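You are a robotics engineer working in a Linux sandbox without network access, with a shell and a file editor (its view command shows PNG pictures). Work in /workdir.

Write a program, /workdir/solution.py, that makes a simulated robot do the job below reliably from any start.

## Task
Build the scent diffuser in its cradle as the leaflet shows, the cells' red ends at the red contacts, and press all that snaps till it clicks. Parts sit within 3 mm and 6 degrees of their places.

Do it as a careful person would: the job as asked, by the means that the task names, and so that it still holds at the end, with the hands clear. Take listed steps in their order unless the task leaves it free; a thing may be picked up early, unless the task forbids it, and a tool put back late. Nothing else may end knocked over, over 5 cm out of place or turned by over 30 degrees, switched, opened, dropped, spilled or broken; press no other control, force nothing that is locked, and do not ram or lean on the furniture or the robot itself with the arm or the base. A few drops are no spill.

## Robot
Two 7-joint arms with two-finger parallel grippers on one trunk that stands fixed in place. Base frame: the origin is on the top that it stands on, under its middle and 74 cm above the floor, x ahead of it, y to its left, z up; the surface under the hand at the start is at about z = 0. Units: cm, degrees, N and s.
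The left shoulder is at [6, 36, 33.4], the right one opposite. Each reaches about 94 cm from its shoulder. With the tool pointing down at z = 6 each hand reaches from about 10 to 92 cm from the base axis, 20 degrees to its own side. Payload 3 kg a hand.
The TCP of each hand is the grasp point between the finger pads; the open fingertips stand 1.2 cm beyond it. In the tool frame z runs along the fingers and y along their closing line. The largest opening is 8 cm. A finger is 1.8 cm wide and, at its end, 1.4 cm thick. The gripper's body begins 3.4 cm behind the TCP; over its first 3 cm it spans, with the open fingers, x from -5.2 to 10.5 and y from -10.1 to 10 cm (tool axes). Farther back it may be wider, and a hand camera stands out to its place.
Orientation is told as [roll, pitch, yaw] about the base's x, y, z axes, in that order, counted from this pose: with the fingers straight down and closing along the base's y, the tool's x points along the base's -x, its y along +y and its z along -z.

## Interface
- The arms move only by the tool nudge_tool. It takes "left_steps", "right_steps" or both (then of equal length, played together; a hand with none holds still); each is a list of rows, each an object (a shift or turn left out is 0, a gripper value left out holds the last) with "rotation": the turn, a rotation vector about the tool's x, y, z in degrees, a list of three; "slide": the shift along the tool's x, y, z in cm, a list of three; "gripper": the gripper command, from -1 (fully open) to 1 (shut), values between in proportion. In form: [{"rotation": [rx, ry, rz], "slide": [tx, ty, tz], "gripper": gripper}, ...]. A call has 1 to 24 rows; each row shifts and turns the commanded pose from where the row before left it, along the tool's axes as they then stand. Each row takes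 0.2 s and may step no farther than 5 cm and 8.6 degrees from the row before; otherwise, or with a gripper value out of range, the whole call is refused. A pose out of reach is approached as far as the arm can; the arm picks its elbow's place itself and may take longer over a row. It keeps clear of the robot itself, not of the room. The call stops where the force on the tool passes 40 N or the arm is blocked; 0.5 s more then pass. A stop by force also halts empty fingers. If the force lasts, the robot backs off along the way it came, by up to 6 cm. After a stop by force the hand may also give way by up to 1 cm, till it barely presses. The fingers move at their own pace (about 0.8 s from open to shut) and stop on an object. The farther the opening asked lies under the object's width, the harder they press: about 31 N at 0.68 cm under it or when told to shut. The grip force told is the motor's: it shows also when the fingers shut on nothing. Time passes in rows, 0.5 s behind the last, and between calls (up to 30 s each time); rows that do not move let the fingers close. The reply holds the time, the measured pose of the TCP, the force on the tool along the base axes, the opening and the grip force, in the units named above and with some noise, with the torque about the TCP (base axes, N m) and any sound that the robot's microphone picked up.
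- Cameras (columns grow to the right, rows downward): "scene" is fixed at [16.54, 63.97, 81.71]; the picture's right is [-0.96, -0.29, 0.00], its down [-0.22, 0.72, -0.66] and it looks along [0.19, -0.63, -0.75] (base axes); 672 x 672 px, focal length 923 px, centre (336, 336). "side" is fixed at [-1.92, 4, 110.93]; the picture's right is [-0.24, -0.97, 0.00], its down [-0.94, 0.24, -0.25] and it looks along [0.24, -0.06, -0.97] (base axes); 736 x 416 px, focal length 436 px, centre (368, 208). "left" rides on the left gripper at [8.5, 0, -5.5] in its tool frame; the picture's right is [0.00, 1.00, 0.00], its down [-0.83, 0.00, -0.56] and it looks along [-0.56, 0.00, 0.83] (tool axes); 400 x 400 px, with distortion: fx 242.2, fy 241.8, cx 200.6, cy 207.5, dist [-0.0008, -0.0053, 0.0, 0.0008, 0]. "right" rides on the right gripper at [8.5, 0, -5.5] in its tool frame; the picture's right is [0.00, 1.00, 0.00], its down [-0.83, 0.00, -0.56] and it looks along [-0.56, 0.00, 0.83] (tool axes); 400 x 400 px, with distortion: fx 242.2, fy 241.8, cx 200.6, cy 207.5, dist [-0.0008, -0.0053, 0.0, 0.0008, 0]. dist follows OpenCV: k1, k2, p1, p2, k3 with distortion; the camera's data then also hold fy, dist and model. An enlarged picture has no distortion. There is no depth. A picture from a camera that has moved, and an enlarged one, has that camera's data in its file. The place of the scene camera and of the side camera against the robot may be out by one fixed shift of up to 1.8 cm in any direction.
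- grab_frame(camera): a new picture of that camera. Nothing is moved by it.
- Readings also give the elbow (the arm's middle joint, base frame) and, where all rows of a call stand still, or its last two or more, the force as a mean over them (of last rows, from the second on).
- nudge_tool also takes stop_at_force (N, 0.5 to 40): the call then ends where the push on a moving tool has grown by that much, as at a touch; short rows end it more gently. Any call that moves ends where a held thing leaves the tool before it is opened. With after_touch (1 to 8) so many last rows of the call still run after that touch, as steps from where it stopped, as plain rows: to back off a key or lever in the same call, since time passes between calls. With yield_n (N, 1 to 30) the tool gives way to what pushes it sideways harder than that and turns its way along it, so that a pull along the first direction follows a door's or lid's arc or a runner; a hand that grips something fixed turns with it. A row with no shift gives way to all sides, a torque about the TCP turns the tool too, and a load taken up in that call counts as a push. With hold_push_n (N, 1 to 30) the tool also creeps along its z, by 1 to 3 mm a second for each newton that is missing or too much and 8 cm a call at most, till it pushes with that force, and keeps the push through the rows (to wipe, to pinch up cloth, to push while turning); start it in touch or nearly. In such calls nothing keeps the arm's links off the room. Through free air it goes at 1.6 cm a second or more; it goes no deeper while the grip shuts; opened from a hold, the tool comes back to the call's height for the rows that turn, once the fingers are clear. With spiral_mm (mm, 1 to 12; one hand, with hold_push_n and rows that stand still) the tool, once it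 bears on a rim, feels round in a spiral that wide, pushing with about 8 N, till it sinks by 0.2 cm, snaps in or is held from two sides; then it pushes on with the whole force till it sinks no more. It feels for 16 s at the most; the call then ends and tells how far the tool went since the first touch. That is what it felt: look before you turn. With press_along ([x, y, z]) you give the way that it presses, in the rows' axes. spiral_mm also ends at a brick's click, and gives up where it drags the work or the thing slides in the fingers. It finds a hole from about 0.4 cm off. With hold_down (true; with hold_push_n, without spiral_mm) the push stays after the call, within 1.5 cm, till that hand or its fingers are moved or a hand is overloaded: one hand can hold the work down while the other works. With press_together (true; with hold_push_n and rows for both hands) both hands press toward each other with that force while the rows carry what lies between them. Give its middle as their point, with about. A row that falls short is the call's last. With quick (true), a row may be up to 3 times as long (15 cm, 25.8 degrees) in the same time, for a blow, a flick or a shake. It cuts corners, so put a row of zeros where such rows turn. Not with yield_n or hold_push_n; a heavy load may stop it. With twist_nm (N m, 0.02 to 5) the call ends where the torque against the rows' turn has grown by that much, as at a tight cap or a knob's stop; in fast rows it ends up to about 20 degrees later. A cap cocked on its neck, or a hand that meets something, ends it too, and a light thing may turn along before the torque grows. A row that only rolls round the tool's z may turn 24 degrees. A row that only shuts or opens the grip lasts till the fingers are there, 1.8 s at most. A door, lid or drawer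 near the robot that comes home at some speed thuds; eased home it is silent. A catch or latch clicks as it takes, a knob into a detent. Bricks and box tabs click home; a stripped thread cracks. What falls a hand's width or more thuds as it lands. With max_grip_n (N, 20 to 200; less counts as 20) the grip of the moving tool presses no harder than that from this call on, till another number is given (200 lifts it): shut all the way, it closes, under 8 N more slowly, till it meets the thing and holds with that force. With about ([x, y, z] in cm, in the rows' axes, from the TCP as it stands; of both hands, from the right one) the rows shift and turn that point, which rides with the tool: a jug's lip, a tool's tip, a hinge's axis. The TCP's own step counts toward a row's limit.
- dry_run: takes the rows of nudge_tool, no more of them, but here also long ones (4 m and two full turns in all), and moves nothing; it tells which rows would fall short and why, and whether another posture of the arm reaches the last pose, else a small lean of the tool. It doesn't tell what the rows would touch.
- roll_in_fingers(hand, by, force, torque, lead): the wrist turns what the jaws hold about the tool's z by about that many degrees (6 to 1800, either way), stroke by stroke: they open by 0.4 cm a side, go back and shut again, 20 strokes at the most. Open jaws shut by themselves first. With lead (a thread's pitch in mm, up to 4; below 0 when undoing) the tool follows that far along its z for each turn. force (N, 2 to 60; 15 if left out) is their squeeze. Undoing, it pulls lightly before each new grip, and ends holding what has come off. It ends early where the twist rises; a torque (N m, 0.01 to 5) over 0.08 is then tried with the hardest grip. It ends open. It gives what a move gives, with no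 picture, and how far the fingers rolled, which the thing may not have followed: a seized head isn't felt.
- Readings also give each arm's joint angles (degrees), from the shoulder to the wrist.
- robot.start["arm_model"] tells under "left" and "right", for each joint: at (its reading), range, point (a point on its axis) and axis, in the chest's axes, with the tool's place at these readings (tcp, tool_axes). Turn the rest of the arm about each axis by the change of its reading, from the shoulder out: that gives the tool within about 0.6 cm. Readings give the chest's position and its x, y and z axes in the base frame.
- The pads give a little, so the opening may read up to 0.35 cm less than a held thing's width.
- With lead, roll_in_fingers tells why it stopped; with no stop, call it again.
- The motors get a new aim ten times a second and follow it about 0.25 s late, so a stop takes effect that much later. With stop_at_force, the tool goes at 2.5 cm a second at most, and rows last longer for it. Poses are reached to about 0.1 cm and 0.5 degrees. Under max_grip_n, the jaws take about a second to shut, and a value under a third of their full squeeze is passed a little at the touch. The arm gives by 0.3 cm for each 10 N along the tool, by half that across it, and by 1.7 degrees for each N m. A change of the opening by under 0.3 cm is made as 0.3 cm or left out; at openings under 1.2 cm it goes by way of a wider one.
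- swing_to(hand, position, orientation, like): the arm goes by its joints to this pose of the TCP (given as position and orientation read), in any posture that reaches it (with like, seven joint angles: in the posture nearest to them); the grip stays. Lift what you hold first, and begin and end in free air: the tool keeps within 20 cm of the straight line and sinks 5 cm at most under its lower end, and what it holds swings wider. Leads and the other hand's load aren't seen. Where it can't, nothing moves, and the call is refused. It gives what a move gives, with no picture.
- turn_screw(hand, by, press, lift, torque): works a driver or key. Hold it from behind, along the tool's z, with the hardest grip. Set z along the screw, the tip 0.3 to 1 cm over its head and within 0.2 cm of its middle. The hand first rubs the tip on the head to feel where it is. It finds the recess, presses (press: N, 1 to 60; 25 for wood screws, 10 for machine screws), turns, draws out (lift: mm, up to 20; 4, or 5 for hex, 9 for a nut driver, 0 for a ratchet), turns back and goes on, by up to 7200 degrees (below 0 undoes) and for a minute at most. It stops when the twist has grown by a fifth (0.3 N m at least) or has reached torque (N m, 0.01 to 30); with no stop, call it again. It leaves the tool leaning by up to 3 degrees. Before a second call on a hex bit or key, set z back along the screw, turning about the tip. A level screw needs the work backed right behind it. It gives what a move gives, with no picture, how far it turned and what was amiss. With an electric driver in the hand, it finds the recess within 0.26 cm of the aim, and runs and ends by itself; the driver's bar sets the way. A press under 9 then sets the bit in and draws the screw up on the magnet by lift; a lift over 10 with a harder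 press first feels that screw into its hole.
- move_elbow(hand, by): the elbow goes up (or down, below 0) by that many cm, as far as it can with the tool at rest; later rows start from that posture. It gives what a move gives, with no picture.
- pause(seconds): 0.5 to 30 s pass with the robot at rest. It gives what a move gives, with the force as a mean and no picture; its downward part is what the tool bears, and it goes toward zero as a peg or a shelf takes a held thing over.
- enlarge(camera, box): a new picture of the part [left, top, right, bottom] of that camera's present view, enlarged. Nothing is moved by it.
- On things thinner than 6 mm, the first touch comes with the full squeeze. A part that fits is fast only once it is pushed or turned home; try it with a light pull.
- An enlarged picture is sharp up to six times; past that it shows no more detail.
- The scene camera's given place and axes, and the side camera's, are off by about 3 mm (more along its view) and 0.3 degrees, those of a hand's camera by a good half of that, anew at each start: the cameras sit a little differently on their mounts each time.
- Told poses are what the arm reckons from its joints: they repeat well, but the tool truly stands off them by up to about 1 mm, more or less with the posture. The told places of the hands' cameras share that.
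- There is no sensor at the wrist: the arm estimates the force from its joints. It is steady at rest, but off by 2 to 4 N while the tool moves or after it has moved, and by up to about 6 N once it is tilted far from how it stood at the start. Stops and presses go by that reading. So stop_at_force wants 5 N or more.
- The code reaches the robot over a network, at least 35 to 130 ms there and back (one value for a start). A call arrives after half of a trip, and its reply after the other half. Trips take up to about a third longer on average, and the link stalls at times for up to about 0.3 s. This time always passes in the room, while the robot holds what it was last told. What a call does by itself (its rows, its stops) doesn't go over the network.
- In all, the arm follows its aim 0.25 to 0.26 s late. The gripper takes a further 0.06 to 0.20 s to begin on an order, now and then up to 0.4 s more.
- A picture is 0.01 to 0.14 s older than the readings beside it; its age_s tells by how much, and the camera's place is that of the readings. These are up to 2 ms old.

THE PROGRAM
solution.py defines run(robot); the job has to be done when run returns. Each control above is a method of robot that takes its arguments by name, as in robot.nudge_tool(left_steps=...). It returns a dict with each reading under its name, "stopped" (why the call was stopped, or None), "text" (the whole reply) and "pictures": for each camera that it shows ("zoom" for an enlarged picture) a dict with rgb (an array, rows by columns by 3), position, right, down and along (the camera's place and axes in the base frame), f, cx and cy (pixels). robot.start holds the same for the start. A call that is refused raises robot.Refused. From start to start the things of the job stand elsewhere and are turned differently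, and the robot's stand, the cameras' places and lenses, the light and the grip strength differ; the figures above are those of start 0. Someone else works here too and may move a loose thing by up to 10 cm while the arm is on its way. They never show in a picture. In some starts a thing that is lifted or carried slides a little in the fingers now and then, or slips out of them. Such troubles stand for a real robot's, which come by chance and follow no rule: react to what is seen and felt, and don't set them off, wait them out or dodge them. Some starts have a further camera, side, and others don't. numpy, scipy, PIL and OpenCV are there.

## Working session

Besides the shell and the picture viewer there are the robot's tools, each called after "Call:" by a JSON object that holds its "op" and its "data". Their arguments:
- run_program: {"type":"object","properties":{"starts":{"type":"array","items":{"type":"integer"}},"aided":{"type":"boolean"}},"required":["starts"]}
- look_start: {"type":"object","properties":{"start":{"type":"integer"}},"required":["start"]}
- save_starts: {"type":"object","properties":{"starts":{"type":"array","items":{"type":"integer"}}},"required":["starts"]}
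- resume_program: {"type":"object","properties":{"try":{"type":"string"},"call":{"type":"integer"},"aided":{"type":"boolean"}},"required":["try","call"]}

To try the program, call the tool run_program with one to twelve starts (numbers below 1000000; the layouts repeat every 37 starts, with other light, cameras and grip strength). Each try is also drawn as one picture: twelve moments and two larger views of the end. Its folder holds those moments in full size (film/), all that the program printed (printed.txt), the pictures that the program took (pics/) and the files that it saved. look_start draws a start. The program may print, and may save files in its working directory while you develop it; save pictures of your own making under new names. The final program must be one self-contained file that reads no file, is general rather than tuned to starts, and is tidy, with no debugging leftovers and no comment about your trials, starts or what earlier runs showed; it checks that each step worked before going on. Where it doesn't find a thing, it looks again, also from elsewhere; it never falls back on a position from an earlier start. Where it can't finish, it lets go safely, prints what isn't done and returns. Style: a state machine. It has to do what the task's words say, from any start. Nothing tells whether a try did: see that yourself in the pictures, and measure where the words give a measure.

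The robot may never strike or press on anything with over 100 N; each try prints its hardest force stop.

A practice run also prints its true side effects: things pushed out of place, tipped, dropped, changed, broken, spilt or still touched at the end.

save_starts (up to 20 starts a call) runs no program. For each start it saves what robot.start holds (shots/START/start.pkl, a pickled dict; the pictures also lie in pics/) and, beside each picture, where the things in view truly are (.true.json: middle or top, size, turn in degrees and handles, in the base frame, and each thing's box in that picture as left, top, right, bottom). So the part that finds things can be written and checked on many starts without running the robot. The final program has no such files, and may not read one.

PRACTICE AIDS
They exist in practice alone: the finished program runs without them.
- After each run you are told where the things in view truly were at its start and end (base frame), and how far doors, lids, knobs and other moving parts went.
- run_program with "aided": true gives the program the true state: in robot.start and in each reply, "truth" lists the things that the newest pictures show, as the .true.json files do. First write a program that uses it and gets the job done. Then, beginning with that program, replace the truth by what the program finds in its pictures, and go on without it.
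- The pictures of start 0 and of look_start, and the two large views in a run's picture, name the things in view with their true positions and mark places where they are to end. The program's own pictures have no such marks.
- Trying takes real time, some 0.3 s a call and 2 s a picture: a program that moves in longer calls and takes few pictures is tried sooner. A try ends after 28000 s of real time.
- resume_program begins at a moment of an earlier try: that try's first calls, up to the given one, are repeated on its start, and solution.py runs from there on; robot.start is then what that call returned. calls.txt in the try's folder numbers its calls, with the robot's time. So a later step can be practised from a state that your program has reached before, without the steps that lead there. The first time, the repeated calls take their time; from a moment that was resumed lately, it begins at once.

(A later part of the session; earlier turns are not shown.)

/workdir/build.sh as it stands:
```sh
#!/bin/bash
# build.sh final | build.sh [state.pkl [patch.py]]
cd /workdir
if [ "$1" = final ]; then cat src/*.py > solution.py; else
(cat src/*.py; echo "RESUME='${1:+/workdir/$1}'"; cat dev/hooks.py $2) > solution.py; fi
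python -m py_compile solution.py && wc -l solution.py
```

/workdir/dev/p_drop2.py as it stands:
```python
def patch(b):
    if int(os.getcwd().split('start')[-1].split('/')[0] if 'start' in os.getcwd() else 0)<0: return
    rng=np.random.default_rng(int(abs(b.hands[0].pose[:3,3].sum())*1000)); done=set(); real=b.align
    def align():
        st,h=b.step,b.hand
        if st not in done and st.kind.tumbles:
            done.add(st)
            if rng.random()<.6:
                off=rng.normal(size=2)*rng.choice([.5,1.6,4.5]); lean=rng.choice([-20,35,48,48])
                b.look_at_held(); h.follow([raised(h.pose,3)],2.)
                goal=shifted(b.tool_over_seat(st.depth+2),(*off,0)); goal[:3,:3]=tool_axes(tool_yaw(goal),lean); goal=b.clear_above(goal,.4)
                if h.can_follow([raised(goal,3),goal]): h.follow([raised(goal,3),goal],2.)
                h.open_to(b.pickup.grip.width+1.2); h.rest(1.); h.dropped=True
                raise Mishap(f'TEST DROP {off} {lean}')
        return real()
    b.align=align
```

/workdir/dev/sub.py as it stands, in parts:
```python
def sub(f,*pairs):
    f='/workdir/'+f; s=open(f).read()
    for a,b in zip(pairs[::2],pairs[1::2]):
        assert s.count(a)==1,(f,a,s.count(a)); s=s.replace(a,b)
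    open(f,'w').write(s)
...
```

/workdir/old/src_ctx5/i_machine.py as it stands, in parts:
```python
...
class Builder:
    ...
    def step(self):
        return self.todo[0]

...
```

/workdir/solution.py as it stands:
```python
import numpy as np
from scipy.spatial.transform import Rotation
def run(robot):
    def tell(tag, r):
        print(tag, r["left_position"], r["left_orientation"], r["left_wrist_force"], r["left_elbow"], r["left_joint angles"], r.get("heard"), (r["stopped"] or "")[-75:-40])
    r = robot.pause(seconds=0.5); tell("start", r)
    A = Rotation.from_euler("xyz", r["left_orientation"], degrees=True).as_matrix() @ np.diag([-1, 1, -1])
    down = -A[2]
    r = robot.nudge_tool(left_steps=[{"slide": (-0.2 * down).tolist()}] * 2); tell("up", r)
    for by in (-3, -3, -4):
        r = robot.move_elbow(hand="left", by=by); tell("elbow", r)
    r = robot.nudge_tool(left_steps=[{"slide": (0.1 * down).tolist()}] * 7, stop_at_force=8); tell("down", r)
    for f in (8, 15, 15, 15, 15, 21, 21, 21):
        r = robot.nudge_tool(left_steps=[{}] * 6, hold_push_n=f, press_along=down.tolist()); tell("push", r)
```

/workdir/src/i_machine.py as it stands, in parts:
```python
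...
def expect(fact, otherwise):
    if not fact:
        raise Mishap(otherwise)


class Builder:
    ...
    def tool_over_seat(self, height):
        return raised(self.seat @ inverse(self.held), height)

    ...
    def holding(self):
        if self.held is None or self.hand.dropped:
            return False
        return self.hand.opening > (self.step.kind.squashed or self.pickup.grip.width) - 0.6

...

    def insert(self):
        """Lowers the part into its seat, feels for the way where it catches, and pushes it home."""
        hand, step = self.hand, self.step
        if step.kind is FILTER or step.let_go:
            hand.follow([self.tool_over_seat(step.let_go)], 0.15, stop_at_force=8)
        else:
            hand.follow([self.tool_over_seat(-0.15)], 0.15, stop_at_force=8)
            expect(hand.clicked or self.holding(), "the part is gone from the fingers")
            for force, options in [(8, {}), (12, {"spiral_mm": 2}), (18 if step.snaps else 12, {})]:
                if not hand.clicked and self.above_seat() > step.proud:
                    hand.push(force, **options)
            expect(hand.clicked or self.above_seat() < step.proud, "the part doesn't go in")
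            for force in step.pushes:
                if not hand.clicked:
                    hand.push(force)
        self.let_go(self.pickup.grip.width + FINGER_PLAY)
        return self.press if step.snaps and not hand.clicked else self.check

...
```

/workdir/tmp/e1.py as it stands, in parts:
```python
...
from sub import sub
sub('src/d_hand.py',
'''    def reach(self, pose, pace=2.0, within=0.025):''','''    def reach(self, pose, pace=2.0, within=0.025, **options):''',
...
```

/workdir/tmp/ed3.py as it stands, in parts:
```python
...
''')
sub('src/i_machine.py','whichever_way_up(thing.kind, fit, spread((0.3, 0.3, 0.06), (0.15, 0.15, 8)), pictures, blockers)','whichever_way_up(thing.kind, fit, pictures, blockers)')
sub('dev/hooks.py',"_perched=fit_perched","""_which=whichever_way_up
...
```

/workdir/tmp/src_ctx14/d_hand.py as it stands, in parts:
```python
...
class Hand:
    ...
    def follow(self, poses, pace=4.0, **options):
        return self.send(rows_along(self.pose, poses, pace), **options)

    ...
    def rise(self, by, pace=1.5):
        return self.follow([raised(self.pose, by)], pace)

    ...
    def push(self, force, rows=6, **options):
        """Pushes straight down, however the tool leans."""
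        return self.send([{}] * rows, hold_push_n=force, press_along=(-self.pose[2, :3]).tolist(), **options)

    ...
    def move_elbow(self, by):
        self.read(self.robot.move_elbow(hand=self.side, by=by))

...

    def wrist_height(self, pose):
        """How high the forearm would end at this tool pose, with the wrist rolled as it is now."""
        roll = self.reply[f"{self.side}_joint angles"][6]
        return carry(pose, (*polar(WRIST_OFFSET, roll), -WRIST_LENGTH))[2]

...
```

```bash
cd /workdir && python - <<'EOF'
import re,glob,collections
depth=dict(chassis=.7,fan=1.6,retainer=.6,board=.7,cell=1.4,cover=3.9,hatch=.5,cap=.8,knob=.9,pad=.5,cup=.9,bundle=2.3,sleeve=6.1)
rows=[]
for f in sorted(glob.glob('runs/04[3-9]*/log.txt')+glob.glob('runs/052*/log.txt')):
    k=None
    for l in open(f):
        m=re.match(r'  plan (\w+) ',l)
        if m: k=m.group(1)
        m=re.match(r'  carry cost (\S+) seat (\[.*\])',l)
        if m: rows.append((f.split('/')[1],k,float(m.group(1)),eval(m.group(2))))
print(len(rows),len({r[0] for r in rows}))
sel=[(r[0],r[1],r[2],r[3][3],r[3][4],r[3][5],round(r[3][5]-3*(depth[r[1]]+2))) for r in rows if r[3][5]-3*(depth[r[1]]+2)<12]
print(len(sel),len({s[0] for s in sel}),collections.Counter(s[1] for s in sel))
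for s in sorted(sel,key=lambda s:s[-1]): print(s)
EOF
```

```text
1052 62
268 48 Counter({'retainer': 48, 'cell': 38, 'cover': 33, 'fan': 30, 'cap': 27, 'board': 25, 'cup': 17, 'knob': 16, 'chassis': 12, 'hatch': 11, 'pad': 11})
('044_start138', 'cover', 1.9, 151.1, -8.1, 6.9, -11)
('045_start138', 'cover', 1.9, 151.7, -2.3, 6.3, -11)
('044_start99', 'cover', 2.0, 147.3, -6.7, 11.3, -6)
('045_start99', 'cover', 2.0, 146.0, 30.9, 13.2, -5)
('046_start142', 'cover', 2.5, 150.9, 21.0, 12.5, -5)
('046_start115', 'cell', 1.8, 153.3, 27.0, 7.3, -3)
('052_start2012', 'chassis', 2.0, 145.4, 31.1, 5.2, -3)
('043_start106', 'cover', 3.6, 158.6, 22.1, 15.5, -2)
('044_start138', 'fan', 1.7, 147.6, 21.5, 8.3, -2)
('044_start88', 'chassis', 2.0, 144.7, 35.1, 6.6, -2)
('045_start88', 'fan', 0.5, 166.1, -1.2, 9.3, -2)
('046_start142', 'cell', 1.5, 171.3, -2.7, 7.8, -2)
('049_start112', 'retainer', 1.7, 172.4, -8.9, 5.9, -2)
('052_start2030', 'cover', 3.5, 158.4, 21.9, 15.9, -2)
('044_start88', 'fan', 0.5, 166.0, -2.7, 9.6, -1)
('045_start114', 'retainer', 1.7, 171.9, -7.3, 6.5, -1)
('045_start138', 'fan', 1.7, 147.2, 25.2, 9.5, -1)
('045_start139', 'hatch', 1.9, 137.7, -5.8, 6.6, -1)
('046_start112', 'retainer', 1.7, 172.1, -2.8, 6.9, -1)
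('046_start118', 'cover', 2.1, 154.7, 41.2, 17.0, -1)
('046_start141', 'chassis', 2.0, 148.8, 21.1, 7.2, -1)
('049_start1002', 'retainer', 1.7, 172.2, -4.6, 6.8, -1)
('052_start2012', 'fan', 0.5, 166.1, -4.9, 9.6, -1)
('043_start106', 'fan', 0.3, 162.3, -1.8, 11.1, 0)
('043_start88', 'chassis', 2.1, 144.3, 40.0, 7.7, 0)
('044_start114', 'retainer', 1.7, 171.6, -7.1, 8.0, 0)
('044_start139', 'board', 0.7, 167.4, 6.1, 7.9, 0)
('044_start99', 'cell', 0.5, 164.6, -23.2, 10.5, 0)
('045_start103', 'fan', 0.3, 162.4, 8.0, 10.6, 0)
('045_start88', 'chassis', 2.0, 144.2, 41.2, 8.1, 0)
('045_start88', 'retainer', 0.5, 166.4, 1.3, 8.3, 0)
('046_start141', 'fan', 0.4, 164.2, -6.3, 10.5, 0)
('046_start142', 'chassis', 1.8, 135.5, 6.8, 8.1, 0)
('049_start1027', 'board', 0.7, 167.7, -5.1, 8.4, 0)
('052_start2030', 'fan', 0.3, 161.7, -22.3, 11.3, 0)
('043_start106', 'board', 0.7, 167.9, -13.8, 9.2, 1)
('043_start82', 'fan', 0.3, 161.6, -21.2, 11.7, 1)
('044_start123', 'fan', 0.3, 161.6, -20.0, 11.6, 1)
('044_start139', 'cover', 0.7, 161.0, -1.0, 19.0, 1)
('044_start88', 'retainer', 0.5, 165.9, -5.0, 8.8, 1)
('044_start99', 'cell', 0.4, 162.5, -16.5, 11.5, 1)
('045_start103', 'cover', 0.8, 160.2, -2.8, 18.7, 1)
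('045_start123', 'fan', 0.3, 161.7, -16.3, 11.5, 1)
('045_start138', 'cell', 0.5, 162.7, -18.5, 10.9, 1)
('045_start139', 'fan', 0.3, 159.7, -16.7, 12.2, 1)
('045_start139', 'board', 0.7, 167.2, -11.3, 9.1, 1)
('045_start82', 'fan', 0.3, 161.7, -20.8, 11.5, 1)
('049_start1027', 'fan', 0.3, 159.7, -9.4, 12.2, 1)
('049_start1027', 'cover', 0.7, 160.9, -0.3, 18.8, 1)
('049_start135', 'cell', 0.4, 162.1, -19.9, 11.5, 1)
('043_start103', 'cover', 0.8, 159.7, -3.0, 19.8, 2)
('043_start109', 'cell', 0.4, 162.2, -7.6, 12.3, 2)
('043_start82', 'cover', 0.8, 159.9, -0.9, 19.4, 2)
('043_start88', 'retainer', 0.5, 165.8, -3.9, 10.2, 2)
('043_start88', 'cap', 1.7, 148.3, -7.5, 10.8, 2)
('043_start96', 'cell', 0.4, 161.6, -15.8, 12.0, 2)
('044_start123', 'cell', 2.0, 124.3, -29.2, 12.1, 2)
('044_start138', 'cell', 0.5, 162.7, -8.2, 12.1, 2)
('044_start139', 'fan', 0.3, 159.8, 6.5, 12.5, 2)
('044_start88', 'retainer', 0.5, 165.8, -5.8, 9.8, 2)
('044_start88', 'cap', 1.7, 148.3, 2.9, 10.6, 2)
('045_start139', 'cover', 0.7, 160.9, -0.7, 19.3, 2)
('045_start82', 'cover', 0.9, 159.7, 0.0, 19.5, 2)
('046_start135', 'cell', 0.4, 162.3, -9.8, 12.0, 2)
('046_start141', 'retainer', 0.5, 165.1, -6.6, 10.2, 2)
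('052_start2012', 'retainer', 0.5, 165.6, -16.1, 9.7, 2)
('052_start2012', 'cap', 1.7, 148.6, -2.3, 10.2, 2)
('052_start2030', 'board', 0.8, 167.4, -22.5, 9.9, 2)
('043_start109', 'chassis', 2.0, 134.6, -3.2, 11.2, 3)
('043_start109', 'hatch', 0.4, 165.1, -2.9, 10.9, 3)
('044_start113', 'fan', 0.3, 156.6, -16.5, 13.8, 3)
('045_start103', 'chassis', 0.8, 155.5, 6.2, 11.0, 3)
('045_start123', 'board', 0.7, 165.7, -39.4, 11.2, 3)
('045_start99', 'cell', 0.4, 161.7, -22.6, 13.1, 3)
('052_start2000', 'fan', 0.3, 156.4, -12.2, 13.8, 3)
('052_start2012', 'retainer', 0.5, 165.4, 3.6, 10.9, 3)
('043_start103', 'knob', 0.7, 168.8, 0.3, 12.6, 4)
('043_start83', 'fan', 1.7, 135.2, 8.5, 14.7, 4)
('044_start117', 'chassis', 1.0, 155.8, -13.4, 12.1, 4)
('044_start123', 'board', 0.8, 165.9, -38.8, 12.5, 4)
('044_start138', 'retainer', 0.4, 162.7, -26.3, 11.6, 4)
('044_start88', 'board', 0.3, 158.1, -0.7, 12.6, 4)
('044_start88', 'pad', 0.6, 166.9, -3.7, 11.8, 4)
('045_start138', 'retainer', 0.4, 162.5, -26.4, 12.0, 4)
('045_start139', 'fan', 0.3, 159.3, -14.2, 14.8, 4)
('046_start118', 'board', 0.3, 158.1, -16.4, 12.6, 4)
('046_start150', 'fan', 0.3, 156.1, -23.0, 14.4, 4)
('043_start106', 'retainer', 0.3, 157.9, -13.1, 13.2, 5)
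('043_start108', 'fan', 0.2, 152.1, -13.5, 15.8, 5)
('043_start83', 'board', 0.3, 158.1, 7.1, 12.9, 5)
('043_start83', 'cup', 0.5, 166.6, 1.6, 14.0, 5)
('043_start88', 'pad', 0.6, 166.4, -3.9, 12.6, 5)
('043_start97', 'fan', 0.2, 152.3, -0.2, 15.9, 5)
('044_start107', 'cup', 0.5, 167.0, 3.3, 13.6, 5)
('044_start113', 'cap', 0.4, 164.1, -1.9, 13.4, 5)
('044_start138', 'pad', 0.5, 165.4, -2.4, 12.4, 5)
('044_start138', 'cup', 0.4, 165.1, 0.0, 13.5, 5)
('044_start139', 'retainer', 0.3, 156.4, 8.5, 13.2, 5)
('045_start107', 'cup', 0.5, 166.9, 0.5, 13.4, 5)
('045_start117', 'chassis', 1.0, 157.0, -9.4, 12.8, 5)
('045_start139', 'retainer', 0.3, 156.2, -20.5, 12.9, 5)
('046_start111', 'cover', 0.2, 150.4, 1.6, 22.4, 5)
('046_start111', 'cup', 0.5, 166.7, 2.2, 14.1, 5)
('046_start118', 'cup', 0.5, 166.6, -1.5, 13.9, 5)
('046_start141', 'retainer', 0.4, 162.0, -29.6, 12.6, 5)
('046_start142', 'retainer', 0.3, 158.8, -7.2, 12.8, 5)
('046_start142', 'cap', 0.5, 166.1, -3.5, 13.2, 5)
('046_start150', 'retainer', 0.3, 157.8, -17.1, 13.2, 5)
('049_start1033', 'fan', 0.2, 152.4, -6.3, 15.4, 5)
('052_start2012', 'pad', 0.6, 166.7, -5.4, 12.5, 5)
('043_start108', 'cover', 0.2, 147.8, -11.7, 24.1, 6)
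('043_start83', 'cell', 0.2, 149.6, -1.5, 16.6, 6)
('043_start85', 'cell', 0.3, 150.4, -8.6, 16.5, 6)
('043_start88', 'cell', 0.3, 151.2, -9.2, 16.7, 6)
('043_start96', 'fan', 0.2, 151.4, -22.8, 16.8, 6)
('043_start96', 'cover', 0.2, 147.7, -7.0, 23.9, 6)
('043_start97', 'cover', 0.2, 148.0, -10.5, 23.7, 6)
('043_start97', 'hatch', 0.4, 163.5, -1.8, 13.8, 6)
('044_start107', 'cell', 0.2, 149.8, -0.9, 16.2, 6)
('044_start138', 'board', 0.4, 155.5, -6.1, 13.9, 6)
('044_start88', 'cell', 0.3, 151.4, -11.6, 16.5, 6)
('045_start123', 'cell', 2.0, 123.3, -37.3, 16.0, 6)
('045_start138', 'board', 0.4, 155.6, -7.0, 13.9, 6)
('046_start115', 'cap', 0.4, 162.3, -3.0, 14.6, 6)
('046_start115', 'pad', 0.6, 166.8, -3.8, 13.4, 6)
('046_start118', 'cell', 0.2, 149.6, -9.8, 16.7, 6)
('046_start118', 'cell', 0.3, 151.7, 0.7, 16.6, 6)
('046_start130', 'cell', 0.3, 150.8, -2.3, 16.0, 6)
('046_start135', 'cover', 0.2, 147.8, -11.4, 23.4, 6)
('046_start141', 'cover', 0.2, 148.9, -15.2, 23.9, 6)
('046_start141', 'hatch', 0.3, 162.6, -13.2, 13.6, 6)
('046_start142', 'board', 0.4, 160.1, -37.0, 14.3, 6)
('046_start142', 'cap', 0.4, 163.3, -10.6, 14.8, 6)
('046_start142', 'knob', 0.4, 162.3, -4.2, 15.2, 6)
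('046_start150', 'retainer', 0.3, 155.6, -9.9, 14.3, 6)
('046_start150', 'cap', 0.4, 163.7, -2.6, 14.4, 6)
('049_start1020', 'cup', 0.3, 162.7, -4.9, 14.9, 6)
('049_start1033', 'cover', 0.2, 147.9, -11.0, 23.8, 6)
('049_start135', 'cover', 0.2, 147.7, -11.8, 23.7, 6)
('052_start2000', 'retainer', 0.3, 155.6, -6.9, 14.0, 6)
('052_start2012', 'cell', 0.3, 151.3, -8.5, 16.5, 6)
('043_start107', 'board', 0.3, 156.6, -33.3, 15.3, 7)
('043_start107', 'cell', 0.2, 149.2, 15.0, 17.6, 7)
('043_start108', 'board', 0.3, 154.4, 28.1, 15.6, 7)
('043_start109', 'cap', 0.3, 159.6, -3.2, 15.1, 7)
('043_start88', 'cell', 0.2, 149.5, -6.2, 16.9, 7)
('043_start96', 'board', 0.3, 154.7, -6.8, 14.7, 7)
('044_start107', 'cell', 0.3, 150.2, -18.5, 17.4, 7)
('044_start113', 'retainer', 0.3, 155.6, -23.0, 14.5, 7)
('044_start113', 'cover', 0.1, 142.3, -5.1, 25.0, 7)
('044_start113', 'cap', 0.3, 160.6, -11.2, 15.7, 7)
('044_start123', 'retainer', 0.3, 156.9, -24.4, 15.0, 7)
('044_start88', 'cell', 0.2, 149.7, -7.4, 17.0, 7)
('045_start107', 'cell', 0.2, 149.6, 5.3, 17.4, 7)
('045_start123', 'retainer', 0.3, 157.3, -24.0, 15.0, 7)
('045_start138', 'knob', 0.3, 156.1, -24.8, 16.0, 7)
('045_start138', 'knob', 0.3, 156.0, -33.2, 15.8, 7)
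('045_start138', 'knob', 0.3, 155.9, -35.6, 15.6, 7)
('045_start99', 'fan', 0.2, 147.5, -13.0, 17.9, 7)
('046_start111', 'cell', 0.3, 150.2, -4.7, 16.8, 7)
('046_start115', 'cap', 0.3, 159.0, -9.3, 15.7, 7)
('046_start118', 'cap', 0.3, 159.1, -16.0, 15.8, 7)
('046_start135', 'fan', 0.2, 151.0, -27.9, 17.8, 7)
('046_start135', 'hatch', 0.4, 163.6, -7.0, 14.6, 7)
('046_start141', 'board', 0.3, 154.8, -23.8, 15.4, 7)
('046_start141', 'cell', 0.3, 147.8, -4.5, 17.1, 7)
('046_start150', 'cap', 0.3, 160.6, -9.3, 15.3, 7)
('049_start1020', 'chassis', 1.8, 121.3, 38.2, 15.0, 7)
('049_start1020', 'pad', 0.4, 162.2, -4.6, 14.7, 7)
('049_start1027', 'retainer', 0.3, 155.8, -9.0, 14.4, 7)
('049_start135', 'hatch', 0.4, 163.5, -8.8, 14.5, 7)
('052_start2000', 'retainer', 0.3, 157.2, -12.9, 14.5, 7)
('052_start2000', 'cap', 0.3, 161.2, -6.2, 14.9, 7)
('052_start2012', 'cell', 0.2, 149.3, 2.3, 17.5, 7)
('043_start107', 'cell', 0.3, 150.2, -16.6, 17.8, 8)
('043_start109', 'cap', 0.3, 156.3, -4.1, 16.9, 8)
('043_start85', 'cell', 0.2, 147.8, -4.7, 18.1, 8)
('043_start96', 'hatch', 0.4, 163.5, -3.0, 15.1, 8)
('043_start97', 'retainer', 0.2, 152.9, -5.5, 15.4, 8)
('043_start97', 'cap', 0.3, 158.6, -19.1, 16.8, 8)
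('044_start99', 'fan', 0.2, 146.7, -22.3, 19.3, 8)
('045_start107', 'board', 0.3, 156.3, -36.2, 16.2, 8)
('045_start138', 'cap', 0.3, 156.2, -2.9, 16.9, 8)
('045_start138', 'knob', 0.3, 156.2, -12.3, 17.0, 8)
('045_start138', 'knob', 0.3, 155.9, -19.0, 16.7, 8)
('045_start138', 'knob', 0.3, 155.7, -38.5, 16.2, 8)
('046_start115', 'cell', 0.2, 147.8, 6.4, 18.2, 8)
('046_start115', 'knob', 0.3, 158.2, -8.4, 16.3, 8)
('046_start130', 'fan', 1.9, 162.7, -11.8, 18.3, 8)
('046_start130', 'cell', 0.2, 148.2, -8.0, 17.8, 8)
('046_start141', 'cell', 0.2, 145.9, -2.3, 18.6, 8)
('046_start141', 'cap', 0.3, 156.5, -1.1, 16.9, 8)
('046_start142', 'fan', 0.1, 144.4, -1.0, 18.8, 8)
('046_start142', 'cup', 0.2, 156.0, 0.8, 16.2, 8)
('046_start150', 'cover', 0.1, 141.5, 2.8, 25.7, 8)
('049_start1033', 'retainer', 0.2, 152.8, -17.0, 16.0, 8)
('052_start2000', 'cover', 0.1, 141.4, -6.7, 26.2, 8)
('043_start108', 'retainer', 0.2, 151.8, -25.2, 17.2, 9)
('043_start109', 'retainer', 0.2, 151.0, -16.2, 16.9, 9)
('043_start97', 'retainer', 0.2, 151.0, 6.8, 17.0, 9)
('044_start107', 'board', 0.3, 155.6, -44.0, 17.2, 9)
('044_start113', 'board', 0.4, 157.4, -40.7, 16.9, 9)
('044_start138', 'cell', 0.2, 145.8, -21.8, 19.3, 9)
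('044_start138', 'cap', 0.3, 156.0, -5.6, 17.3, 9)
('044_start138', 'knob', 0.3, 156.2, -1.6, 17.4, 9)
('044_start99', 'pad', 0.3, 153.1, -16.0, 16.4, 9)
('045_start107', 'cell', 0.3, 149.3, -24.3, 19.1, 9)
('045_start107', 'cap', 0.5, 167.3, -4.1, 17.5, 9)
('045_start99', 'cover', 0.2, 146.8, -27.6, 26.6, 9)
('046_start135', 'retainer', 0.2, 152.3, -15.0, 16.5, 9)
('046_start135', 'retainer', 0.2, 151.0, -10.1, 16.5, 9)
('046_start135', 'board', 0.3, 153.7, -36.2, 17.4, 9)
('049_start1020', 'cover', 2.0, 156.7, -15.2, 26.8, 9)
('049_start1033', 'board', 0.3, 153.6, 32.5, 17.0, 9)
('049_start135', 'retainer', 0.2, 151.1, -2.8, 16.5, 9)
('043_start109', 'knob', 0.3, 155.1, -16.0, 18.4, 10)
('043_start82', 'retainer', 1.8, 137.2, -15.5, 18.1, 10)
('043_start83', 'cap', 0.3, 158.0, -25.9, 17.9, 10)
('043_start96', 'retainer', 0.2, 150.8, -29.8, 17.8, 10)
('043_start97', 'cap', 0.3, 155.6, -13.3, 18.0, 10)
('044_start113', 'pad', 0.3, 152.9, -5.8, 17.9, 10)
('044_start138', 'cap', 0.2, 152.5, -9.4, 18.6, 10)
('044_start99', 'board', 0.3, 153.3, -37.2, 17.9, 10)
('044_start99', 'cup', 0.2, 152.6, -7.8, 18.8, 10)
('045_start138', 'cell', 0.2, 145.5, -21.1, 20.2, 10)
('045_start138', 'cap', 0.2, 152.2, -9.9, 18.7, 10)
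('045_start138', 'knob', 0.3, 155.3, 2.7, 19.2, 10)
('045_start99', 'board', 0.3, 152.7, -39.6, 18.4, 10)
('046_start141', 'knob', 0.2, 153.0, -4.5, 18.3, 10)
('046_start142', 'pad', 0.3, 155.3, -1.0, 17.3, 10)
('049_start1033', 'retainer', 0.2, 150.6, -24.1, 17.4, 10)
('049_start1033', 'knob', 0.3, 154.9, -21.6, 19.1, 10)
('052_start2012', 'knob', 0.3, 157.5, -27.7, 18.6, 10)
('052_start2030', 'retainer', 0.3, 155.5, -36.9, 17.5, 10)
('052_start2030', 'retainer', 1.8, 137.3, 14.2, 17.7, 10)
('043_start108', 'retainer', 0.2, 150.0, -29.7, 19.1, 11)
('043_start108', 'knob', 0.3, 154.9, -25.9, 19.3, 11)
('043_start109', 'cup', 0.2, 148.4, -3.4, 20.1, 11)
('043_start83', 'cover', 0.1, 133.6, 2.7, 28.6, 11)
('043_start83', 'hatch', 0.2, 150.0, 2.4, 18.4, 11)
('043_start96', 'retainer', 0.2, 151.2, -34.8, 18.6, 11)
('043_start96', 'cup', 0.2, 152.2, -13.1, 19.6, 11)
('044_start113', 'cup', 0.2, 152.2, 1.2, 19.6, 11)
('044_start88', 'cover', 0.1, 133.7, -12.0, 28.6, 11)
('044_start88', 'hatch', 0.2, 150.2, -12.9, 18.2, 11)
('045_start82', 'retainer', 0.3, 155.3, -45.6, 19.2, 11)
('045_start82', 'retainer', 1.8, 137.0, 18.4, 18.7, 11)
('046_start115', 'cover', 0.1, 132.9, 5.9, 29.1, 11)
('046_start142', 'retainer', 0.2, 145.3, -5.7, 18.7, 11)
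('046_start150', 'cup', 0.2, 151.7, -12.2, 19.8, 11)
('049_start1027', 'retainer', 1.9, 160.5, 9.8, 18.8, 11)
('049_start135', 'pad', 0.3, 152.7, -2.6, 18.3, 11)
('052_start2000', 'cup', 0.2, 152.0, 10.6, 19.7, 11)
('043_start108', 'cap', 0.2, 147.3, 2.4, 20.1, 12)
('043_start108', 'cup', 0.2, 148.2, -8.8, 20.6, 12)
('043_start88', 'cover', 0.1, 132.9, -10.4, 29.6, 12)
('043_start97', 'board', 0.2, 142.6, -2.5, 19.9, 12)
('044_start138', 'hatch', 0.2, 147.7, -6.2, 19.3, 12)
('045_start138', 'chassis', 0.2, 144.1, 3.6, 19.9, 12)
('045_start139', 'retainer', 1.9, 160.1, 4.0, 19.5, 12)
('046_start115', 'hatch', 0.2, 149.6, -7.1, 19.4, 12)
('046_start141', 'cap', 0.3, 158.4, -0.9, 20.2, 12)
('049_start1027', 'cup', 0.2, 149.2, -7.5, 20.4, 12)
('049_start1033', 'cup', 0.2, 147.9, -8.9, 20.5, 12)
('049_start135', 'retainer', 0.2, 143.9, -6.4, 19.4, 12)
('049_start135', 'cap', 0.2, 147.3, -5.9, 20.2, 12)
('052_start2000', 'pad', 0.3, 152.2, -7.3, 19.0, 12)
('052_start2012', 'cover', 0.1, 132.7, -11.7, 29.7, 12)
```

```bash
cd /workdir && python - <<'EOF'
import sys; sys.path.insert(0,'dev')
from sub import *
sub('src/d_hand.py','''    def wrist_height(self, pose):
''','''    def wrist_is_straight(self):
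        return self.reply[f"{self.side}_joint angles"][5] < 0

    def wrist_height(self, pose):
''')
sub('src/i_machine.py','''            hand.follow([self.tool_over_seat(-0.15)], 0.15, stop_at_force=8)
            expect(hand.clicked or self.holding(), "the part is gone from the fingers")
''','''            self.lower_to_touch()
            expect(hand.clicked or self.holding(), "the part is gone from the fingers")
''','''    def insert(self):
''','''    def lower_to_touch(self):
        """With a straight wrist the arm chatters on the stiff cover, so then the elbow goes aside for the push."""
        hand, home = self.hand, self.tool_over_seat(-0.15)
        hand.follow([home], 0.15, stop_at_force=8)
        if self.step.kind is COVER and hand.wrist_is_straight() and not hand.clicked:
            hand.rise(0.4, 0.2)
            hand.move_elbow(-3)
            hand.follow([home], 0.1, stop_at_force=8)

    def insert(self):
''')
EOF
cat > dev/p_cover.py <<'EOF'
def patch(b):
    real=b.check; n=len(b.todo); low=b.lower_to_touch
    def lower_to_touch():
        G['trace']=True; low(); G['trace']=False
    b.lower_to_touch=lower_to_touch
    def check():
        nxt=real()
        return b.finish if len(b.todo)<=n-2 else nxt
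    b.check=check
EOF
for r in 045_start138 045_start99 046_start142 046_start118; do grep -H "== step 7" runs/$r/log.txt; done
./build.sh runs/052_start2030/state_534.pkl dev/p_cover.py
```

```text
runs/045_start138/log.txt:== step 7 cover call 544 t 490 real 890
runs/045_start99/log.txt:== step 7 cover call 785 t 810 real 1365
runs/046_start142/log.txt:== step 7 cover call 782 t 866 real 1325
runs/046_start118/log.txt:== step 7 cover call 478 t 475 real 784
2495 solution.py
```

Call:
{"op": "resume_program", "data": {"try": "052_start2030", "call": 534, "aided": true}}

```text
start 2030: the program ran to its end; ended at 682 s after 129 calls; force stops 0; side effects: none; picture: runs/058_start2030/film.png
truly, at the start (base frame, cm): diffuser chassis middle [28.4, 30.7, 1.6], turned -165.0 degrees; small fan middle [63.6, 36.1, 0.5], turned -93.0 degrees; circuit board middle [40.4, 46.6, 1.4], turned -41.0 degrees; filter pad middle [13.6, 8.1, 0.5], turned 104.0 degrees; scented tube bundle middle [41.4, -19.2, 3.4], turned 67.0 degrees; fan retainer middle [24.7, 40.0, 0.5], turned -17.0 degrees; fan retainer middle [57.0, 39.4, 0.5], turned -18.0 degrees; battery cell middle [40.4, 30.1, 0.7], turned -102.0 degrees; battery cell middle [50.0, 33.8, 0.7], turned -1.0 degrees; diffuser cover middle [14.9, -16.9, 1.7], turned 180.0 degrees; battery hatch middle [50.9, 38.8, 0.8], turned -93.0 degrees; speed knob middle [39.6, 14.0, 0.8], turned -133.0 degrees; green key cap middle [25.4, 1.5, 0.6], turned -73.0 degrees; red key cap middle [50.6, -10.2, 0.6], turned 54.0 degrees; turret cup middle [47.1, 20.3, 1.7], turned -39.0 degrees; clear sleeve middle [53.2, -25.0, 2.8], turned 149.0 degrees
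truly, at the end (base frame, cm): diffuser chassis middle [29.5, 14.0, 2.2], turned -90.0 degrees; small fan middle [29.5, 8.5, 2.6], turned -90.0 degrees; circuit board middle [29.5, 14.0, 4.0], turned -90.0 degrees; filter pad middle [13.6, 8.1, 0.5], turned 104.0 degrees; scented tube bundle middle [41.4, -19.2, 3.4], turned 67.0 degrees; fan retainer middle [31.1, 6.9, 3.6], turned -169.0 degrees; battery cell middle [30.6, 19.6, 2.9], turned -90.0 degrees; battery cell middle [28.4, 19.6, 2.9], turned -91.0 degrees; diffuser cover middle [29.5, 14.0, 3.2], turned -90.0 degrees; battery hatch middle [29.5, 19.6, 4.8], turned -90.0 degrees; speed knob middle [39.6, 14.0, 0.8], turned -133.0 degrees; green key cap middle [25.4, 1.5, 0.6], turned -73.0 degrees; red key cap middle [50.6, -10.2, 0.6], turned 54.0 degrees; turret cup middle [47.1, 20.3, 1.7], turned -39.0 degrees; clear sleeve middle [53.2, -25.0, 2.8], turned 149.0 degrees; vent cap middle [43.5, 2.7, 1.0], turned 3.0 degrees
Not done: red key cap, green key cap, speed knob, filter pad, turret cup, tube bundle, clear sleeve, vent cap
```

```bash
cd /workdir && cut -c1-200 runs/058_start2030/log.txt; ./build.sh runs/045_start138/state_544.pkl dev/p_cover.py
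```

```text
== step 7 cover call 0 t 0 real 0
  plan cover left cost 3.6 at [ 14.88 -16.87   2.51] yaw -181 lean 8 final True call 0
    001_cover_approach_at s0.73 n713 p4 d[-0.03  0.01 -0.11  0.06 -0.14  0.26]
    002_cover_carry_held s0.74 n616 p4 d[-0.02 -0.09  0.01  0.2  -0.02 -0.2 ]
  carry cost 3.5 seat [19.2, 2.7, 14.6, 158.2, 21.3, 15.7, -76.5]
    003_cover_align_held s0.74 n617 p4 d[-0.03  0.02  0.02  0.04 -0.08  0.02]
    004_cover_align_work s0.51 n943 p6 d[-0.08 -0.16 -0.04  0.09  0.06  0.09]
    005_cover_align_held s0.76 n624 p4 d[ 0.01  0.04 -0.04 -0.    0.03  0.04]
       > 62 nudge lower_to_touch [29.45 14.19  4.57] [  0  -8 -90] [  29   13   26  162   74   -1 -111]
     # 63  row 5 (left hand): touch {'heard': 'snap'} F[ 0.9  1.2 -1.9] w5.77 off[0.04 0.06 0.13]
       > 63 nudge lower_to_touch [29.48 14.14  4.  ] [  0  -8 -90] [  26   15   28  161   79   -3 -116]
    TRUE cover [0.02 0.   2.6 ] y-0 t0 clicked
== step 8 battery hatch call 66 t 628 real 57
  plan hatch left cost 0.2 at [50.72 38.84  2.22] yaw -2 lean 15 final True call 66
    006_hatch_approach_at s0.59 n361 p4 d[ 0.11 -0.   -0.05  0.07  0.23 -0.37]
    007_hatch_carry_held s0.53 n270 p4 d[-0.02 -0.01 -0.06  0.21 -1.87  0.14] #1 of [0.44 0.53 0.45 0.41]
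  carry cost 2.2 seat [20.5, -3.1, 12.7, 166.5, 18.4, 32.1, 16.3]
    008_hatch_align_held s0.49 n272 p4 d[-0.05  0.01 -0.04  0.06  0.05  0.11]
    009_hatch_align_work s0.61 n624 p4 d[ 0.01  0.09 -0.01 -0.05  0.09 -0.03]
    010_hatch_align_held s0.54 n275 p4 d[ 0.04  0.01  0.1   0.2   2.21 -0.14] #1 of [0.48 0.54 0.55 0.3 ]
    011_hatch_align_work s0.60 n618 p4 d[ 0.01  0.01 -0.03 -0.09  0.07 -0.02]
     # 118  row 7 (left hand): touch  F[0.6 0.2 2.6] w2.69 off[ 0.01 -0.01  0.13]
       > 118 nudge lower_to_touch [29.49 19.65  6.2 ] [ 1 15  1] [ 21   3  13 167  18  24  18]
     # 119 push 8   F[1.5 0.6 8. ] w2.69 off[ 0.   -0.03  0.1 ]
     # 120 push 15  {'heard': 'snap'} F[-4.1  1.7 14.5] w2.69 off[-0.02 -0.02 -0.02]
    TRUE battery hatch [-5.48  0.    4.2 ] y-0 t0 clicked
== step 9 red key cap call 124 t 673 real 96
END todo 8 call 128 t 682 real 99
cpu 10.813357363 MB 136
2495 solution.py
```

Call:
{"op": "resume_program", "data": {"try": "045_start138", "call": 544, "aided": true}}

```text
start 138: the program ran to its end; ended at 640 s after 142 calls; force stops 0; side effects: none; picture: runs/059_start138/film.png
truly, at the start (base frame, cm): diffuser chassis middle [41.6, 40.5, 1.6], turned -155.0 degrees; small fan middle [13.4, 0.5, 0.5], turned -152.0 degrees; circuit board middle [34.1, 13.2, 1.4], turned -13.0 degrees; filter pad middle [34.1, 1.3, 0.5], turned -65.0 degrees; scented tube bundle middle [37.1, -25.9, 3.4], turned 123.0 degrees; fan retainer middle [32.6, -5.0, 0.5], turned 113.0 degrees; fan retainer middle [32.5, 22.4, 0.5], turned -45.0 degrees; battery cell middle [27.5, 16.8, 0.7], turned -133.0 degrees; battery cell middle [56.1, 24.0, 0.7], turned 97.0 degrees; diffuser cover middle [21.9, -27.7, 1.7], turned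 163.0 degrees; battery hatch middle [35.3, 28.4, 0.8], turned 113.0 degrees; speed knob middle [15.7, 9.9, 0.8], turned 40.0 degrees; green key cap middle [31.2, 6.8, 0.6], turned 5.0 degrees; red key cap middle [40.8, -19.1, 0.6], turned 170.0 degrees; turret cup middle [42.3, -33.7, 1.7], turned -93.0 degrees; clear sleeve middle [42.2, 0.7, 2.8], turned 75.0 degrees
truly, at the end (base frame, cm): diffuser chassis middle [24.5, -1.0, 2.2], turned -90.0 degrees; small fan middle [24.6, -6.5, 2.6], turned -90.0 degrees; circuit board middle [24.6, -0.9, 4.0], turned -90.0 degrees; filter pad middle [34.1, 1.3, 0.5], turned -65.0 degrees; scented tube bundle middle [37.1, -25.9, 3.4], turned 123.0 degrees; battery cell middle [25.6, 4.6, 2.9], turned -90.0 degrees; battery cell middle [23.4, 4.6, 3.0], turned -90.0 degrees; diffuser cover middle [24.5, -1.0, 3.2], turned -90.0 degrees; battery hatch middle [24.5, 4.6, 4.8], turned 90.0 degrees; speed knob middle [15.7, 9.9, 0.8], turned 40.0 degrees; green key cap middle [31.2, 6.8, 0.6], turned 5.0 degrees; red key cap middle [40.8, -19.1, 0.6], turned 170.0 degrees; turret cup middle [42.3, -33.7, 1.7], turned -93.0 degrees; clear sleeve middle [42.2, 0.7, 2.8], turned 75.0 degrees; vent cap middle [33.9, -42.3, 1.0], turned -26.0 degrees; wedge cap middle [28.4, 68.2, 1.0], turned -70.0 degrees
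Not done: red key cap, green key cap, speed knob, filter pad, turret cup, tube bundle, clear sleeve, vent cap
```

```bash
cd /workdir && cut -c1-200 runs/059_start138/log.txt
```

```text
== step 7 cover call 0 t 0 real 0
  plan cover left cost 3.9 at [ 21.85 -27.67   2.6 ] yaw -197 lean 16 final True call 0
    001_cover_approach_at s0.76 n683 p4 d[-0.09  0.04 -0.08  0.01 -0.16 -0.27]
    002_cover_carry_held s0.77 n531 p4 d[ 0.02 -0.    0.01  0.09 -0.06 -0.  ]
  carry cost 1.9 seat [45.0, 10.3, 10.3, 148.5, 42.9, 11.3, -76.7]
    003_cover_align_held s0.75 n524 p4 d[ 0.04  0.06 -0.04  0.19 -0.05 -0.02]
    004_cover_align_work s0.54 n321 p6 d[ 0.04  0.04  0.08  0.04 -0.14  0.44]
    005_cover_align_held s0.74 n532 p4 d[-0.02  0.02  0.01 -0.08 -0.05 -0.04]
       > 57 nudge lower_to_touch [24.54 -0.99  4.79] [  0 -16 -90] [  44   22   29  145   95   -5 -115]
     # 58  row 5 (left hand): touch  F[0.3 0.6 2.1] w5.79 off[-0.03 -0.06  0.11]
       > 58 nudge lower_to_touch [24.46 -1.02  4.18] [  0 -16 -90] [  47   23   25  143  102   -4 -123]
       > 59 nudge rise [24.54 -0.97  4.56] [  0 -16 -90] [  45   22   27  144   98   -5 -118]
       > 60 move_ lower_to_touch [24.47 -0.97  4.54] [  0 -16 -90] [ 132   34  -56  148  102   30 -104]
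     # 61  row 7 (left hand): touch  F[-1.3 -0.2  1.6] w5.79 off[ 0.01 -0.09  0.09]
       > 61 nudge lower_to_touch [24.51 -1.04  4.16] [  0 -16 -90] [ 131   35  -55  148  103   30 -105]
     # 62 push 8   F[-0.8 -2.6  6.2] w5.79 off[ 0.01 -0.08  0.08]
     # 63 push 15   F[-1.7 -2.1 15.1] w5.79 off[ 0.02 -0.08  0.05]
     # 64 push 21  {'heard': 'snap'} F[-5.  -1.8 19.8] w5.79 off[ 0.02 -0.14 -0.05]
    TRUE cover [ 0.03 -0.03  2.6 ] y-0 t0 clicked
== step 8 battery hatch call 68 t 560 real 102
  plan hatch right cost 0.2 at [35.34 28.3   2.03] yaw -247 lean 0 final True call 68
    006_hatch_approach_at s0.58 n351 p4 d[-0.05  0.13 -0.07  0.05  0.04  0.15]
    007_hatch_carry_held s0.51 n218 p4 d[-0.04 -0.08  0.05 -0.07 -1.31 -0.79]
  carry cost 0.2 seat [43.2, 13.9, 20.2, 146.2, -14.3, 22.6, -13.7]
    008_hatch_align_held s0.45 n222 p4 d[-0.03  0.02 -0.03  0.13 -0.03  0.23]
    009_hatch_align_work s0.59 n233 p4 d[ 0.02  0.08  0.01 -0.03 -0.11  0.17]
    010_hatch_align_held s0.54 n216 p4 d[-0.   -0.02 -0.01  0.08  0.36 -0.05]
    011_hatch_align_work s0.62 n248 p4 d[ 0.    0.01  0.02 -0.06 -0.08  0.05]
     # 130  row 7 (right hand): touch  F[0.5 0.8 1.3] w1.12 off[-0.    0.05  0.09]
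       > 130 nudge lower_to_touch [24.47  4.7   6.03] [ 0  1 90] [ 45  18  18 146 -18  19 -12]
     # 131 push 8   F[-0.4  0.5  7.6] w1.12 off[0.04 0.06 0.05]
     # 132 push 15  {'heard': 'snap'} F[-2.3 -2.7 13.6] w1.12 off[ 0.03  0.05 -0.04]
    TRUE battery hatch [-5.48 -0.01  4.2 ] y180 t0 clicked
== step 9 red key cap call 136 t 628 real 159
END todo 8 call 141 t 640 real 164
cpu 10.473663713 MB 136
```

```bash
cd /workdir && ./build.sh "" dev/p_drop2.py && cat dev/dig.py
```

```text
2502 solution.py
import sys,re,glob
def dig(d,width=190):
    L=open(d+'/log.txt').read().split('\n'); step=''; out=[]; last=None; n=0
    for i,l in enumerate(L):
        if l.startswith('=='): step=' '.join(l.split()[2:-6])
        keep=l.lstrip().startswith(('!!','~','END','cpu'))
        if l.lstrip().startswith('!!'):
            l=re.sub(r'\(array\((\[.*?\])\), (\S+), (\[.*\])\)',lambda m:re.sub(r'\s+','',m[1])+' w'+m[2],l)
            prev=L[i-1].strip()
            if prev.startswith('dry'): l+=' | '+re.sub(r'.*\(row \d+: the arm would ','',prev)[:60]
            elif re.match(r'\d\d\d_',prev): l+=' | '+prev[:26]+' '+' '.join(prev.split()[1:3])
        if l.lstrip().startswith('~') and (('cell' in step and (' insert ' in l or ' press ' in l)) or ('set_down' in l and ' w7.' in l) or ('pad' in step and ' insert ' in l)) or l.startswith('cpu'): keep=False
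        if 'stock box' in l or 'wedge cap' in l: keep=False
        if ('passed' in l and 'force' in l) or 'blocked' in l: keep=True
        if 'EARLY' in l or 'WAY' in l or 'found 1/1' in l or 'found 0/1' in l or 'PERCH' in l or 'TRIAL' in l or 'leant' in l: keep=True
        if 'TRUE' in l and 'clicked' not in l and step.split()[-1] not in('chassis','fan','board','pad','bundle') and 'check' in L[i-1]: keep=True; l+=' NOCLICK'
        if 'TRUE clear' in l and 'check' in L[i-1]: keep=True
        if keep:
            key=re.sub(r'[-\d.]+','',l)[:40]
            if key==last: n+=1
            else: n=0
            last=key
            if n<2: out.append((step.split()[0]+step.split()[-1][:4]+' '+re.sub(r'\s+',' ',l.strip()))[:width])
            elif n==2: out.append('   ...')
    print('#####',d); print('\n'.join(out if len(out)<26 else out[:20]+['  ......']+out[-5:]))
for a in sys.argv[1:]:
    for d in sorted(glob.glob(f'/workdir/runs/{a}*')): dig(d)
```

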